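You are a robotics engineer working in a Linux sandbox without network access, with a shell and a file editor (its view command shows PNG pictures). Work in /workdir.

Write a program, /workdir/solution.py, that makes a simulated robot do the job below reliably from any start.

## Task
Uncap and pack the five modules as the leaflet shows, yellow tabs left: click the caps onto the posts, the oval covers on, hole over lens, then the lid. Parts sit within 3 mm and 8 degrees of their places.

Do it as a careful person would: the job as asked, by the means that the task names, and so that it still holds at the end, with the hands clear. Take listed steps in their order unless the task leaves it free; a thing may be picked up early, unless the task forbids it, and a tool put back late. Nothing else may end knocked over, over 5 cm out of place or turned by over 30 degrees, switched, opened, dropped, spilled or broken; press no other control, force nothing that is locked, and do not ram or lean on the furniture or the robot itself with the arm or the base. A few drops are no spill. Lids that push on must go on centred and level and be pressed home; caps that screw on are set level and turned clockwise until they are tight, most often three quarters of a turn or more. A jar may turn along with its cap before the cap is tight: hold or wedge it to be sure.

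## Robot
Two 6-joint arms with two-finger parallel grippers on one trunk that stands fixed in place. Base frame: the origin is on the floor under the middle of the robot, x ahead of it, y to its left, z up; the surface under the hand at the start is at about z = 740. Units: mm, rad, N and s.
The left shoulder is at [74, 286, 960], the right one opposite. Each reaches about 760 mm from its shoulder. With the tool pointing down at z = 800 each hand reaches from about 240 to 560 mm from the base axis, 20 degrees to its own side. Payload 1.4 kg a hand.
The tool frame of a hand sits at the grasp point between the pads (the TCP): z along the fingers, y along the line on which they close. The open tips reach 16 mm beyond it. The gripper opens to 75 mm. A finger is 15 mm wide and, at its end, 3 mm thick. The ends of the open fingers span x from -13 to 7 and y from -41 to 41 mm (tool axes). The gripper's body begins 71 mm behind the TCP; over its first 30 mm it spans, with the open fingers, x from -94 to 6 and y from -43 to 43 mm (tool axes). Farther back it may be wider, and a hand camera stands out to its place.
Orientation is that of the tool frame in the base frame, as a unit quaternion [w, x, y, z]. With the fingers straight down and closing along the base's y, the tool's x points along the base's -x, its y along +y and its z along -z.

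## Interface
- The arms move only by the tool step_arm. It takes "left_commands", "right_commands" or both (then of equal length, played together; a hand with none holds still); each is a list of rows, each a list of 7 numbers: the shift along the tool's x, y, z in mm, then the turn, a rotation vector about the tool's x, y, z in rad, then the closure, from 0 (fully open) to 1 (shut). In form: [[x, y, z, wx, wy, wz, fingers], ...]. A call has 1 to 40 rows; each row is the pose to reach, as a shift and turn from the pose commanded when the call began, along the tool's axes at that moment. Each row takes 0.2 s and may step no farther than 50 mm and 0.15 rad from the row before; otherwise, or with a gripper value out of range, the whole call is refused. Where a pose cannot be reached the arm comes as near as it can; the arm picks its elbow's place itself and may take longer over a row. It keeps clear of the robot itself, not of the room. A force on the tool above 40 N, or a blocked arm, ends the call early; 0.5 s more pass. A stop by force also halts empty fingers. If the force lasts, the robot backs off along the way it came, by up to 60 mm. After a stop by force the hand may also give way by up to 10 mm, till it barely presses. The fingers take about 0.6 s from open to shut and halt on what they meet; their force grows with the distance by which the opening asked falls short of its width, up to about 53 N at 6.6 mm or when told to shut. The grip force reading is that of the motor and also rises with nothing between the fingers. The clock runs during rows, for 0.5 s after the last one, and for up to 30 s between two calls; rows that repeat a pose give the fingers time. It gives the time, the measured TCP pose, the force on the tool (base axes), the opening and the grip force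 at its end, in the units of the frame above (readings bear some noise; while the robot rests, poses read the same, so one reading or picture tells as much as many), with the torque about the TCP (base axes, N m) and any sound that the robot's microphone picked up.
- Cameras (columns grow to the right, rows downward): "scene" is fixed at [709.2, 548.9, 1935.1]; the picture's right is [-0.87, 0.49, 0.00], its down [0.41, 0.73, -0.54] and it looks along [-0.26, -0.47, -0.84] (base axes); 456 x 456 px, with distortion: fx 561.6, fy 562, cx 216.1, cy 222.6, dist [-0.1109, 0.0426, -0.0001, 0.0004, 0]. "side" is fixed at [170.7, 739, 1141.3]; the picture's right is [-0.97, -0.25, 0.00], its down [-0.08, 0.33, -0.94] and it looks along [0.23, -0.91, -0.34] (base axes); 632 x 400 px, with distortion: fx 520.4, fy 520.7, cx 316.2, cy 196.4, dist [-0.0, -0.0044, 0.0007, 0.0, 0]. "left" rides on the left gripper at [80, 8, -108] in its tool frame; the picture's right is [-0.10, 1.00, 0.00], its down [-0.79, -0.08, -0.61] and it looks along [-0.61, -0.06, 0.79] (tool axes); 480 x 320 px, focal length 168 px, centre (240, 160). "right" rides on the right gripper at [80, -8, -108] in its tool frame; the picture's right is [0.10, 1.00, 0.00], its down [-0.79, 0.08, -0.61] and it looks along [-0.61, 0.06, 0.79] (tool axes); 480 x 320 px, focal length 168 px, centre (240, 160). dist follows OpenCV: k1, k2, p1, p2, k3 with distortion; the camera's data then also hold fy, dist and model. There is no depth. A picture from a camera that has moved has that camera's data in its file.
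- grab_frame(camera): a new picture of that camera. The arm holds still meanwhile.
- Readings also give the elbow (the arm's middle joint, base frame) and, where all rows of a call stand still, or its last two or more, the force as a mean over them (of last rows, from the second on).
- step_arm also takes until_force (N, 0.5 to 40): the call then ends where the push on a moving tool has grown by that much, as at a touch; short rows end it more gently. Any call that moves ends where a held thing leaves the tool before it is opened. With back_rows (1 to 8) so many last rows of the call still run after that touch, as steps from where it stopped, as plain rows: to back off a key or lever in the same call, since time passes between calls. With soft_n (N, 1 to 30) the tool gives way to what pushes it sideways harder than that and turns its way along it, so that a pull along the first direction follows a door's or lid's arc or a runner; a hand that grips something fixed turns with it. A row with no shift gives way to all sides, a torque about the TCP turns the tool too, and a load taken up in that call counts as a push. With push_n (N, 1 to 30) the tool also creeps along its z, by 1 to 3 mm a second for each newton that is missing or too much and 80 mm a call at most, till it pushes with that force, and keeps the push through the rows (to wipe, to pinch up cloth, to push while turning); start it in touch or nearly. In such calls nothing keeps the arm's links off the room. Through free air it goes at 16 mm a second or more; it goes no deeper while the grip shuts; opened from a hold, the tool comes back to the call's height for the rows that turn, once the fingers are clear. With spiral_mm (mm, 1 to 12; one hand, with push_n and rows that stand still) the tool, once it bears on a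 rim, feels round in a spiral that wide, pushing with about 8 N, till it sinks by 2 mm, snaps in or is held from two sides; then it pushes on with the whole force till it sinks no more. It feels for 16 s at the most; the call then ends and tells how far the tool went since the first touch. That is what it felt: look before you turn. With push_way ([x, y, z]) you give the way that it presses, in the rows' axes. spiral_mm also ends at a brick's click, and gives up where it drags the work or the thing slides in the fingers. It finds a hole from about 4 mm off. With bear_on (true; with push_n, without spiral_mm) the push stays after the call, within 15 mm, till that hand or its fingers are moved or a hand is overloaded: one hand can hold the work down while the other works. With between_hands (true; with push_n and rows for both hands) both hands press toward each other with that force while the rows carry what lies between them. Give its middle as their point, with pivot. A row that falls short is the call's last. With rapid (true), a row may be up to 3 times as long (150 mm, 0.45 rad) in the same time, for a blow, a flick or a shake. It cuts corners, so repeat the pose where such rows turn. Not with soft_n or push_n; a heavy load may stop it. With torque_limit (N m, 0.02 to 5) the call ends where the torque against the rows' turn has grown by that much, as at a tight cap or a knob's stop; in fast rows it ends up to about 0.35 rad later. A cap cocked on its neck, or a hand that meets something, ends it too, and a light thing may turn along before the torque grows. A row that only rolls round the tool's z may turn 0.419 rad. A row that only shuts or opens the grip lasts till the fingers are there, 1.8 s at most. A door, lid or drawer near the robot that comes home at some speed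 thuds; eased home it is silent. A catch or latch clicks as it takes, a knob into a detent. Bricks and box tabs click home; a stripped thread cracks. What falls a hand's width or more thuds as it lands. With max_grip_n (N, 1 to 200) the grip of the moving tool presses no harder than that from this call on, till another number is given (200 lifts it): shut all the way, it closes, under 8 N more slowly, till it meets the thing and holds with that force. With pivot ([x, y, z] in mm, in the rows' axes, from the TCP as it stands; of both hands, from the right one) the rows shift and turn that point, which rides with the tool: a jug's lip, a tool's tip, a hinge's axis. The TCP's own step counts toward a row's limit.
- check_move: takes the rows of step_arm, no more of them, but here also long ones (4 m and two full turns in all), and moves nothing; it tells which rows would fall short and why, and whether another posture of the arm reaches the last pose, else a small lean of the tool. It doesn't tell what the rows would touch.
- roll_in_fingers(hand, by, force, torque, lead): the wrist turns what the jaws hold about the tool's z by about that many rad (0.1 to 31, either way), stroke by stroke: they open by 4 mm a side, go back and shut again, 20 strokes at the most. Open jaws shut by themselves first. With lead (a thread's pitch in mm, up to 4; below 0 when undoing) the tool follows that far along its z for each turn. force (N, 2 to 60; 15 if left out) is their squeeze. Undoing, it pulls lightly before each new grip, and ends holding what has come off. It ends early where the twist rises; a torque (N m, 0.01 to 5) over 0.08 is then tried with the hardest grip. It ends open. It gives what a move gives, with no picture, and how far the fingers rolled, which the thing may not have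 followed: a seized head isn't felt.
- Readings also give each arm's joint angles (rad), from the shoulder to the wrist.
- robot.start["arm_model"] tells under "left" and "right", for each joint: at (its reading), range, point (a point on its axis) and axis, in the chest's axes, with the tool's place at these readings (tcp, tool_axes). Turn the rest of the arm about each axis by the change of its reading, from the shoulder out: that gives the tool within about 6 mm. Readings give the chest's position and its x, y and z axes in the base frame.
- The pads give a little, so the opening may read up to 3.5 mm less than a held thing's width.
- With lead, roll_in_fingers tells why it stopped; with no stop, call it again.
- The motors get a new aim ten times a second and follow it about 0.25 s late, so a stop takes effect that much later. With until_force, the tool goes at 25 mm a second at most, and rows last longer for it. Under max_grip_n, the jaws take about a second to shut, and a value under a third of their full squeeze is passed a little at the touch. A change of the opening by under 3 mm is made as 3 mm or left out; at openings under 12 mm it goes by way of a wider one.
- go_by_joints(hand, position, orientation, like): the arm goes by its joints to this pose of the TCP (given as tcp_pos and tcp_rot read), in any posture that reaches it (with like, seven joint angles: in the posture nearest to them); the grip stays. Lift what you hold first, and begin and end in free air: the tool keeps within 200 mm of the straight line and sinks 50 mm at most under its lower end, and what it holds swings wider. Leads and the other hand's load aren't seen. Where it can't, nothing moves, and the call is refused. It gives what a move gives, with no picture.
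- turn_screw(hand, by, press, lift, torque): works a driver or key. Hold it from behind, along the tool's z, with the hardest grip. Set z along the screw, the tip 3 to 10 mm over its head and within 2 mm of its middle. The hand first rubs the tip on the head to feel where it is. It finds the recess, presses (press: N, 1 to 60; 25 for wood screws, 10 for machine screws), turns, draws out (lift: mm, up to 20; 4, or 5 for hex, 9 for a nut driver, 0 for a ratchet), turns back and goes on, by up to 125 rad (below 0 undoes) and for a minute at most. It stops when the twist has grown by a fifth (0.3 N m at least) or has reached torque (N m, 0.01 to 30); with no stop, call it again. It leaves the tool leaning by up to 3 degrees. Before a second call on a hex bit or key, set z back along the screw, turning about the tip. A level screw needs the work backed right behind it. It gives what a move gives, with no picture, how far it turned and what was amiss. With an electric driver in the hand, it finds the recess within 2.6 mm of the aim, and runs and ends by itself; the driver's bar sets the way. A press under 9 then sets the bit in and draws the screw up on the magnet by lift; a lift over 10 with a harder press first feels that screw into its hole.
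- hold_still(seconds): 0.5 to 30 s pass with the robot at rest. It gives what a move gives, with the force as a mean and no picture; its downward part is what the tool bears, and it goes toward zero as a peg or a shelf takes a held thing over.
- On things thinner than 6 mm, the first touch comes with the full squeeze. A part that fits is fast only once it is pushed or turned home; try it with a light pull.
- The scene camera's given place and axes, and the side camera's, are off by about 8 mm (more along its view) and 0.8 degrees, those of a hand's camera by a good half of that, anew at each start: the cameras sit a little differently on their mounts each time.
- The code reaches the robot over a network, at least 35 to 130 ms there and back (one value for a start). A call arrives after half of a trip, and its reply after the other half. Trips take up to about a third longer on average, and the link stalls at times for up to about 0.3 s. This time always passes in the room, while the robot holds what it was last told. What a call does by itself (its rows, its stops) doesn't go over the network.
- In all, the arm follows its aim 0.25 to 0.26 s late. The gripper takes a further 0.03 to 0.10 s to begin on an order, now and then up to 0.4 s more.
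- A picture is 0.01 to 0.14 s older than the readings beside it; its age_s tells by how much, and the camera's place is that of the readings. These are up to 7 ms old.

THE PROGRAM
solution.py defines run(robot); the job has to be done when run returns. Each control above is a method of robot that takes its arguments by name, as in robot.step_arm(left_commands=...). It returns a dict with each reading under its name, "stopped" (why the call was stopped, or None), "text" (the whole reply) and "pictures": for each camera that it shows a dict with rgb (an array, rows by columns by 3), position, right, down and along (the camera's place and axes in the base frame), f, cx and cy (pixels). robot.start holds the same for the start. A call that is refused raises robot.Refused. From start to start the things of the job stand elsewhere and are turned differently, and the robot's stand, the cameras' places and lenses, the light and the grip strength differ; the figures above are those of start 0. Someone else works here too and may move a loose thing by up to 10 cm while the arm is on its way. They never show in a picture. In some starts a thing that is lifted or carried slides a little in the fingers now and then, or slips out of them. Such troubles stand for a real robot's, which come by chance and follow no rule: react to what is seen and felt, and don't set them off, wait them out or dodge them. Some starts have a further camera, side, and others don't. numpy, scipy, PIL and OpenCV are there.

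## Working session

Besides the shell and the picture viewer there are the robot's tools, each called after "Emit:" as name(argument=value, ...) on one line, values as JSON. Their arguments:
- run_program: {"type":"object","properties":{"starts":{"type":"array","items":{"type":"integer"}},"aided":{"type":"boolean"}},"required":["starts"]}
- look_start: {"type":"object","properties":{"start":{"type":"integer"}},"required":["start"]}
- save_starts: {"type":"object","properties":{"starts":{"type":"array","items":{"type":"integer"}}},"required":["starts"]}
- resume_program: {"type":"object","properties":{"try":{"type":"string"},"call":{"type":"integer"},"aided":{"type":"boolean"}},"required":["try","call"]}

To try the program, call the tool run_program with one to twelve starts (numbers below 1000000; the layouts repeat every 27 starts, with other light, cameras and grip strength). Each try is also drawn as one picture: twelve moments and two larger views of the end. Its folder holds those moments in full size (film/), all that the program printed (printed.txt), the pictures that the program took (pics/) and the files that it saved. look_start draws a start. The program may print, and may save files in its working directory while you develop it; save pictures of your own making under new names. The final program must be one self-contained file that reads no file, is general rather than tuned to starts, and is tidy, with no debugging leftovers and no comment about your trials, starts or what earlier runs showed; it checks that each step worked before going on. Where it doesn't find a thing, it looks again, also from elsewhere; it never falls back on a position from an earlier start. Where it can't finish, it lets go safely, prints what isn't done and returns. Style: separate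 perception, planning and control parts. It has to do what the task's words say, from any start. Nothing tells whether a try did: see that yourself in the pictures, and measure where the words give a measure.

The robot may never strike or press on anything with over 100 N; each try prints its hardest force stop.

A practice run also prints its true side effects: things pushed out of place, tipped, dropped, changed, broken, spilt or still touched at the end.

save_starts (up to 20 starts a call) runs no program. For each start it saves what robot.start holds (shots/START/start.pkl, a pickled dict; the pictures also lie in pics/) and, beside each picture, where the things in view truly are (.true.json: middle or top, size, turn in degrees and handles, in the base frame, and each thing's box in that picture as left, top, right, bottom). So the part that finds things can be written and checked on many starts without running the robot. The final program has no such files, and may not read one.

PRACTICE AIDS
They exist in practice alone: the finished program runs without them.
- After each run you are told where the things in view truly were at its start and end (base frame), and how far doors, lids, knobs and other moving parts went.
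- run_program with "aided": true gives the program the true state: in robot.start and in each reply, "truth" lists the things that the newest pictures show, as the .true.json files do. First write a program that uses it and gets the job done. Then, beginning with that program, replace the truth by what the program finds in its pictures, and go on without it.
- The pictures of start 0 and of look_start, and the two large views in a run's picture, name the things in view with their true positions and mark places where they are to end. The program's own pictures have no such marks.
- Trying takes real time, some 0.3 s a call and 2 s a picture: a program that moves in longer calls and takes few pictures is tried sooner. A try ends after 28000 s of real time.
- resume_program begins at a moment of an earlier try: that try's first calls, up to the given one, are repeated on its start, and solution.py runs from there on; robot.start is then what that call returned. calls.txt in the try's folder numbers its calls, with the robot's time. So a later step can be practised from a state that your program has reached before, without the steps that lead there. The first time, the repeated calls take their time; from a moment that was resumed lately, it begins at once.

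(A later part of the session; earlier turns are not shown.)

View /workdir/lids73.png

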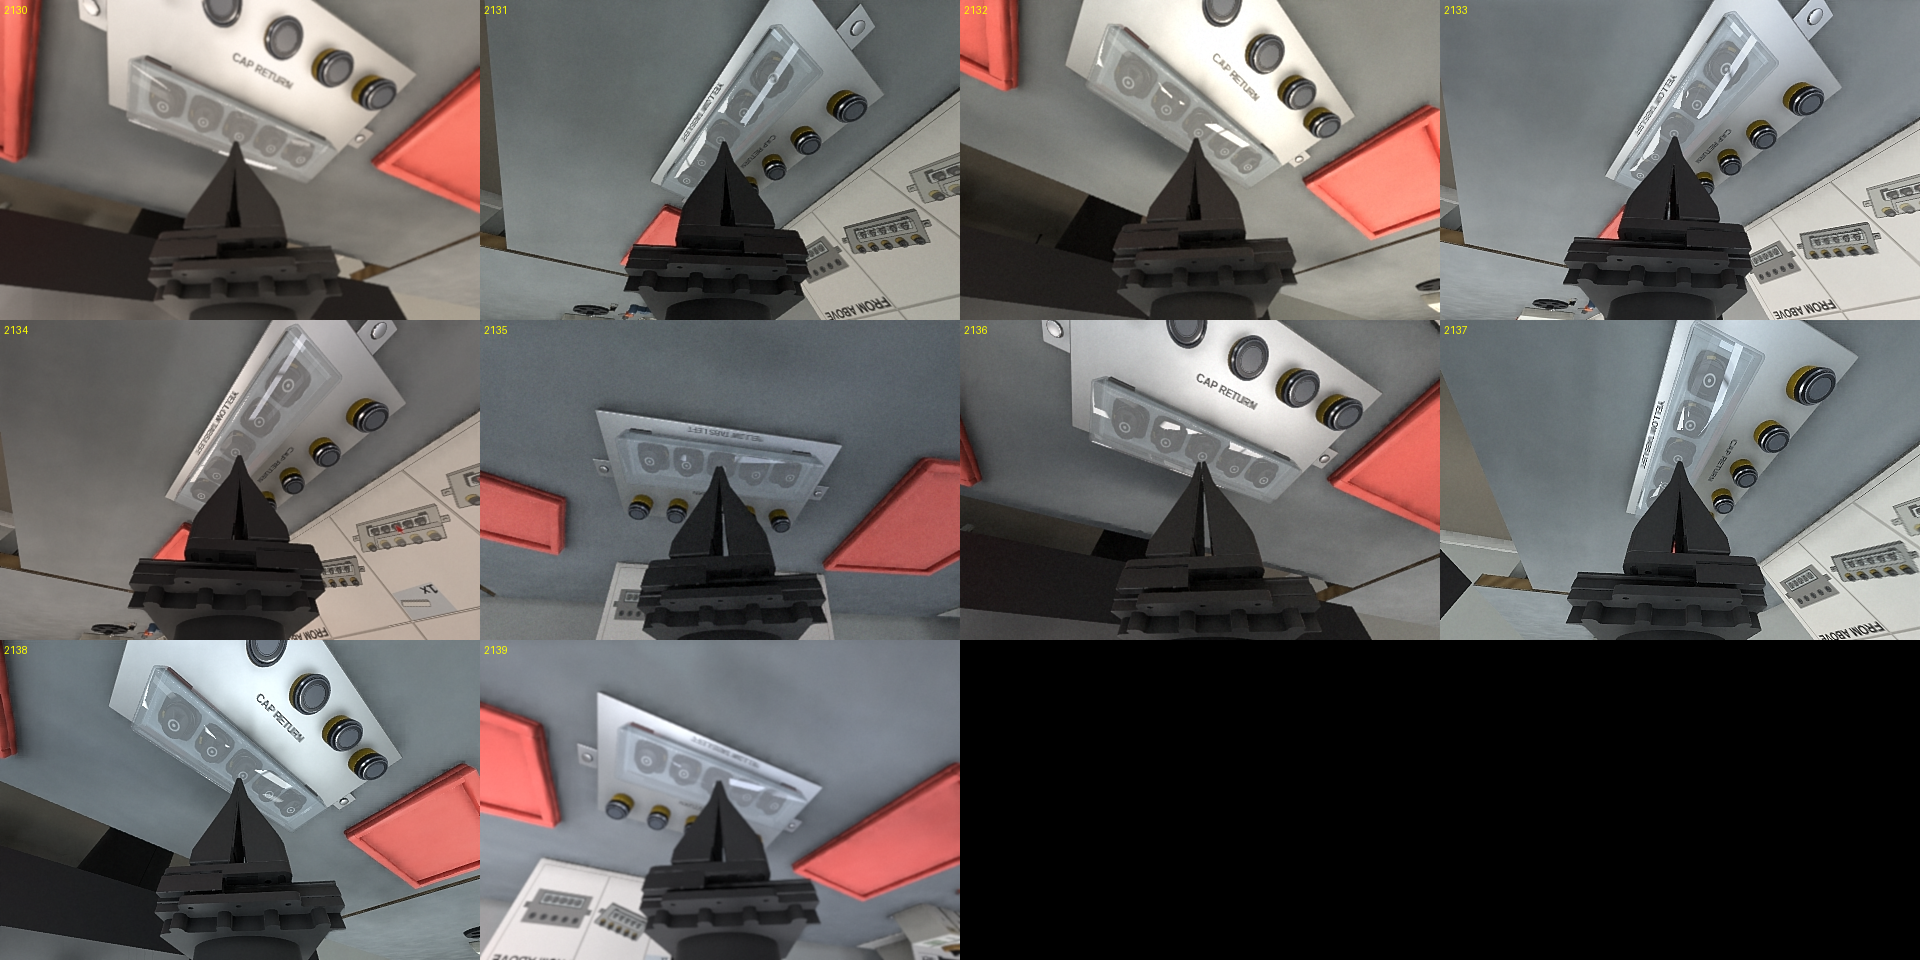

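```bash
cd /workdir; grep -n "def close_lid\|def press_lid\|def fasten\|def unfastened\|def check_lid\|def lid" solution.py; grep -n "def fasten" -A34 solution.py; grep -n "def unfastened" -A6 solution.py; tail -48 solution.py
```

```text
3010:    def unfastened(self, kind):
3069:    def fasten(self, thing):
3069:    def fasten(self, thing):
3070-        """Press a thing that lies in its seat until it clicks; if it will not, it has to be put in anew."""
3071-        thing.presses += 1
3072-        thing.home = self.press_home(thing, (-1, 0, 1)[thing.presses % 3] * (thing.kind is LID))
3073-        if not thing.home and thing.presses % 3 == 0:
3074-            if thing.kind is not COVER:
3075-                thing.seat, thing.propped = None, thing.kind.long
3076-                raise Trouble(f"the {thing.kind.name} does not click home")
3077-            self.check_seat(self.planner.press(thing).arm, thing)
3078-            thing.home = True
3079-
3080-    def check_cover(self, cover):
3081-        """Before the lid goes on, see that a covered module sits straight."""
3082-        cover.checks_due -= 1
3083-        if not self.straighten(cover):
3084-            cover.checks_due = 0
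3085-
3086-    # ---- the steps
3087-
3088-    def uncap(self, capped):
3089-        """Pull the cap off between the hands, click it onto a post, and put the bare module by."""
3090-        clicks = self.link.clicks
3091-        holder = self.grip(capped, self.planner.lift)
3092-        taker = self.planner.other(holder)
3093-        if (self.link.clicks < clicks or capped.failures) and self.leaves_module(holder):
3094-            cap = self.note_uncapped(holder)
3095-            self.check_load(holder, fresh=True)
3096-            return self.deliver(holder, self.best_seat(cap))
3097-        module = self.join(self.lift(holder), MODULE, 40)
3098-        self.met = {arm.side: (arm.q, arm.slack) for arm in self.arms}
3099-        self.pull_apart(holder, taker)
3100-        self.scene.things.append(module)
3101-        cap = self.note_uncapped(holder)
3102-        self.stand_by(taker)
3103-        self.check_load(holder, fresh=True)
3010:    def unfastened(self, kind):
3011-        return [thing for thing in self.scene.things if thing.kind is kind and thing.seat is not None and not thing.home]
3012-
3013-    def unchecked_covers(self):
3014-        covers = [self.scene.seated(COVER, seat) for seat in range(len(POCKETS))]
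3015-        return [cover for cover in covers if cover and cover.checks_due]
3016-
        raise trouble

    def undone(self):
        counts = {kind: sum(thing.kind is kind and thing.home for thing in self.scene.things) for kind in self.STEPS}
        return [text if kind.long else f"{5 - counts[kind]} {text}" for kind, text in self.STEPS.items()
                if counts[kind] < (1 if kind.long else 5)]

    def next_step(self, mishaps):
        """The first step of the leaflet that is still open and can be worked on, or None."""
        steps = [BLISTER]
        if not self.free_seats(BLISTER):
            steps = [kind for kind in self.STEPS if self.free_seats(kind) or self.unfastened(kind)]
        return next((kind for kind in steps if mishaps[kind] <= self.PATIENCE and (kind is not LID or len(steps) == 1)), None)

    def work(self):
        mishaps = collections.Counter()
        for _ in range(160):
            kind = self.next_step(mishaps)
            if kind is None:
                return
            try:
                self.advance(kind)
            except MISHAPS as trouble:
                mishaps[kind] += 1
                self.recover(trouble)

    def finish(self):
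        """Leave nothing in the fingers, take the hands clear, and tell what is not done."""
        for _ in range(2):
            for arm in self.arms:
                with contextlib.suppress(*MISHAPS):
                    if arm.load:
                        self.lay_down(arm)
            for arm in self.arms:
                with contextlib.suppress(*MISHAPS):
                    self.stand_by(arm)
        print("Not done: " + ", ".join(self.undone()) if self.undone() else "All five modules are packed.")


def run(robot):
    job = Job(robot)
    try:
        job.prepare()
        job.work()
    except MISHAPS as trouble:
        print(f"Giving up: {trouble}.")
    finally:
        job.finish()
```

View /workdir/runs/073_start2138/film.png

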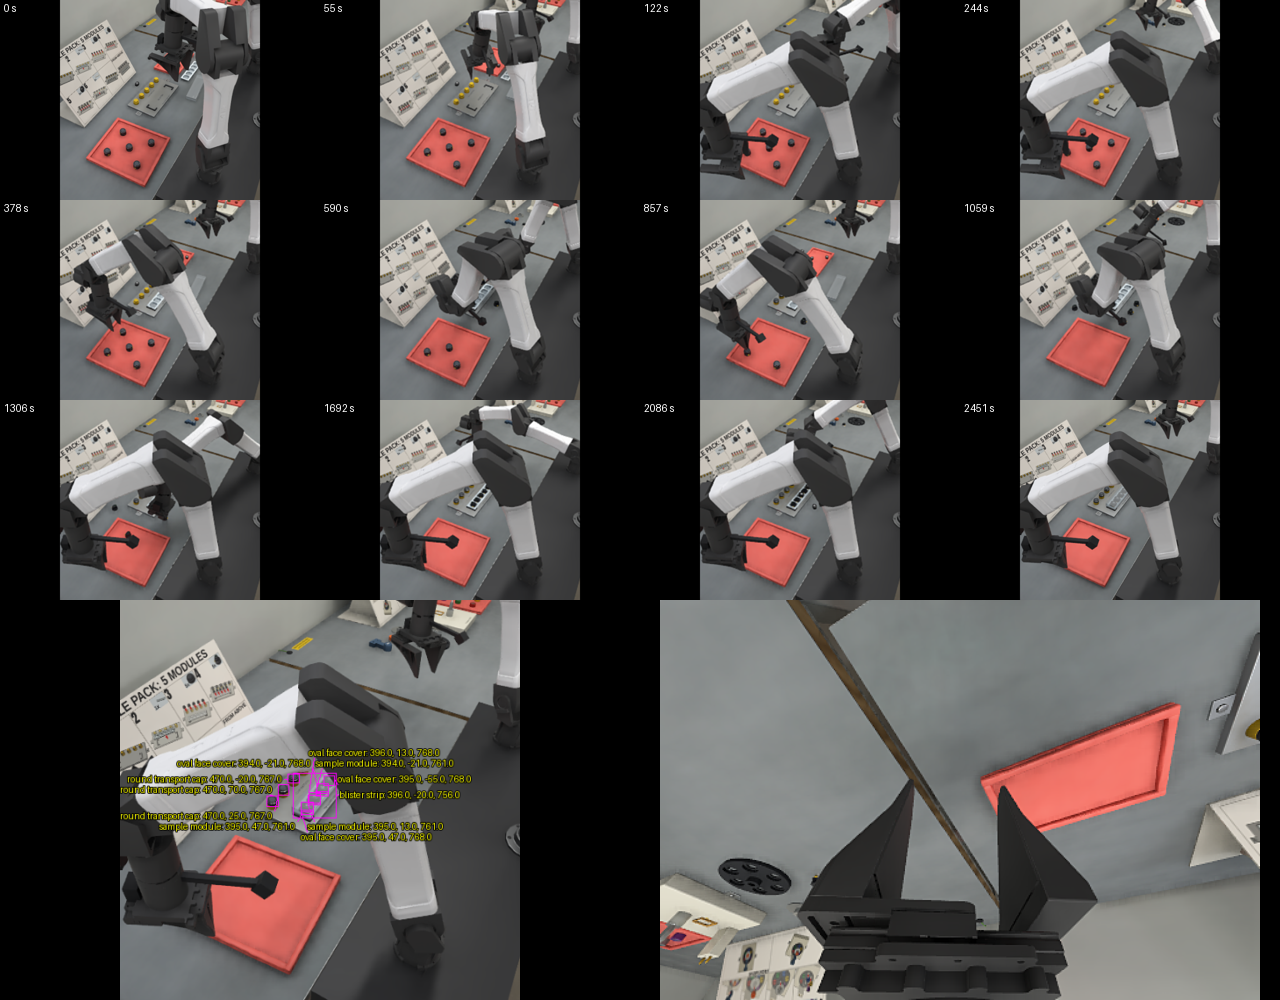

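```bash
cd /workdir; cmp solution.py runs/073_start2139/solution.py && echo "solution.py is the file that was run"; grep -n "^import\|^from" solution.py; grep -n -i "#.*\(start [0-9]\|trial\|run [0-9]\|debug\|todo\)" solution.py; grep -c "print(" solution.py
```

```text
solution.py is the file that was run
6:import collections
7:import contextlib
8:import functools
9:import itertools
11:import cv2
12:import numpy as np
13:from scipy.optimize import linprog
14:from scipy.spatial.transform import Rotation
2
```

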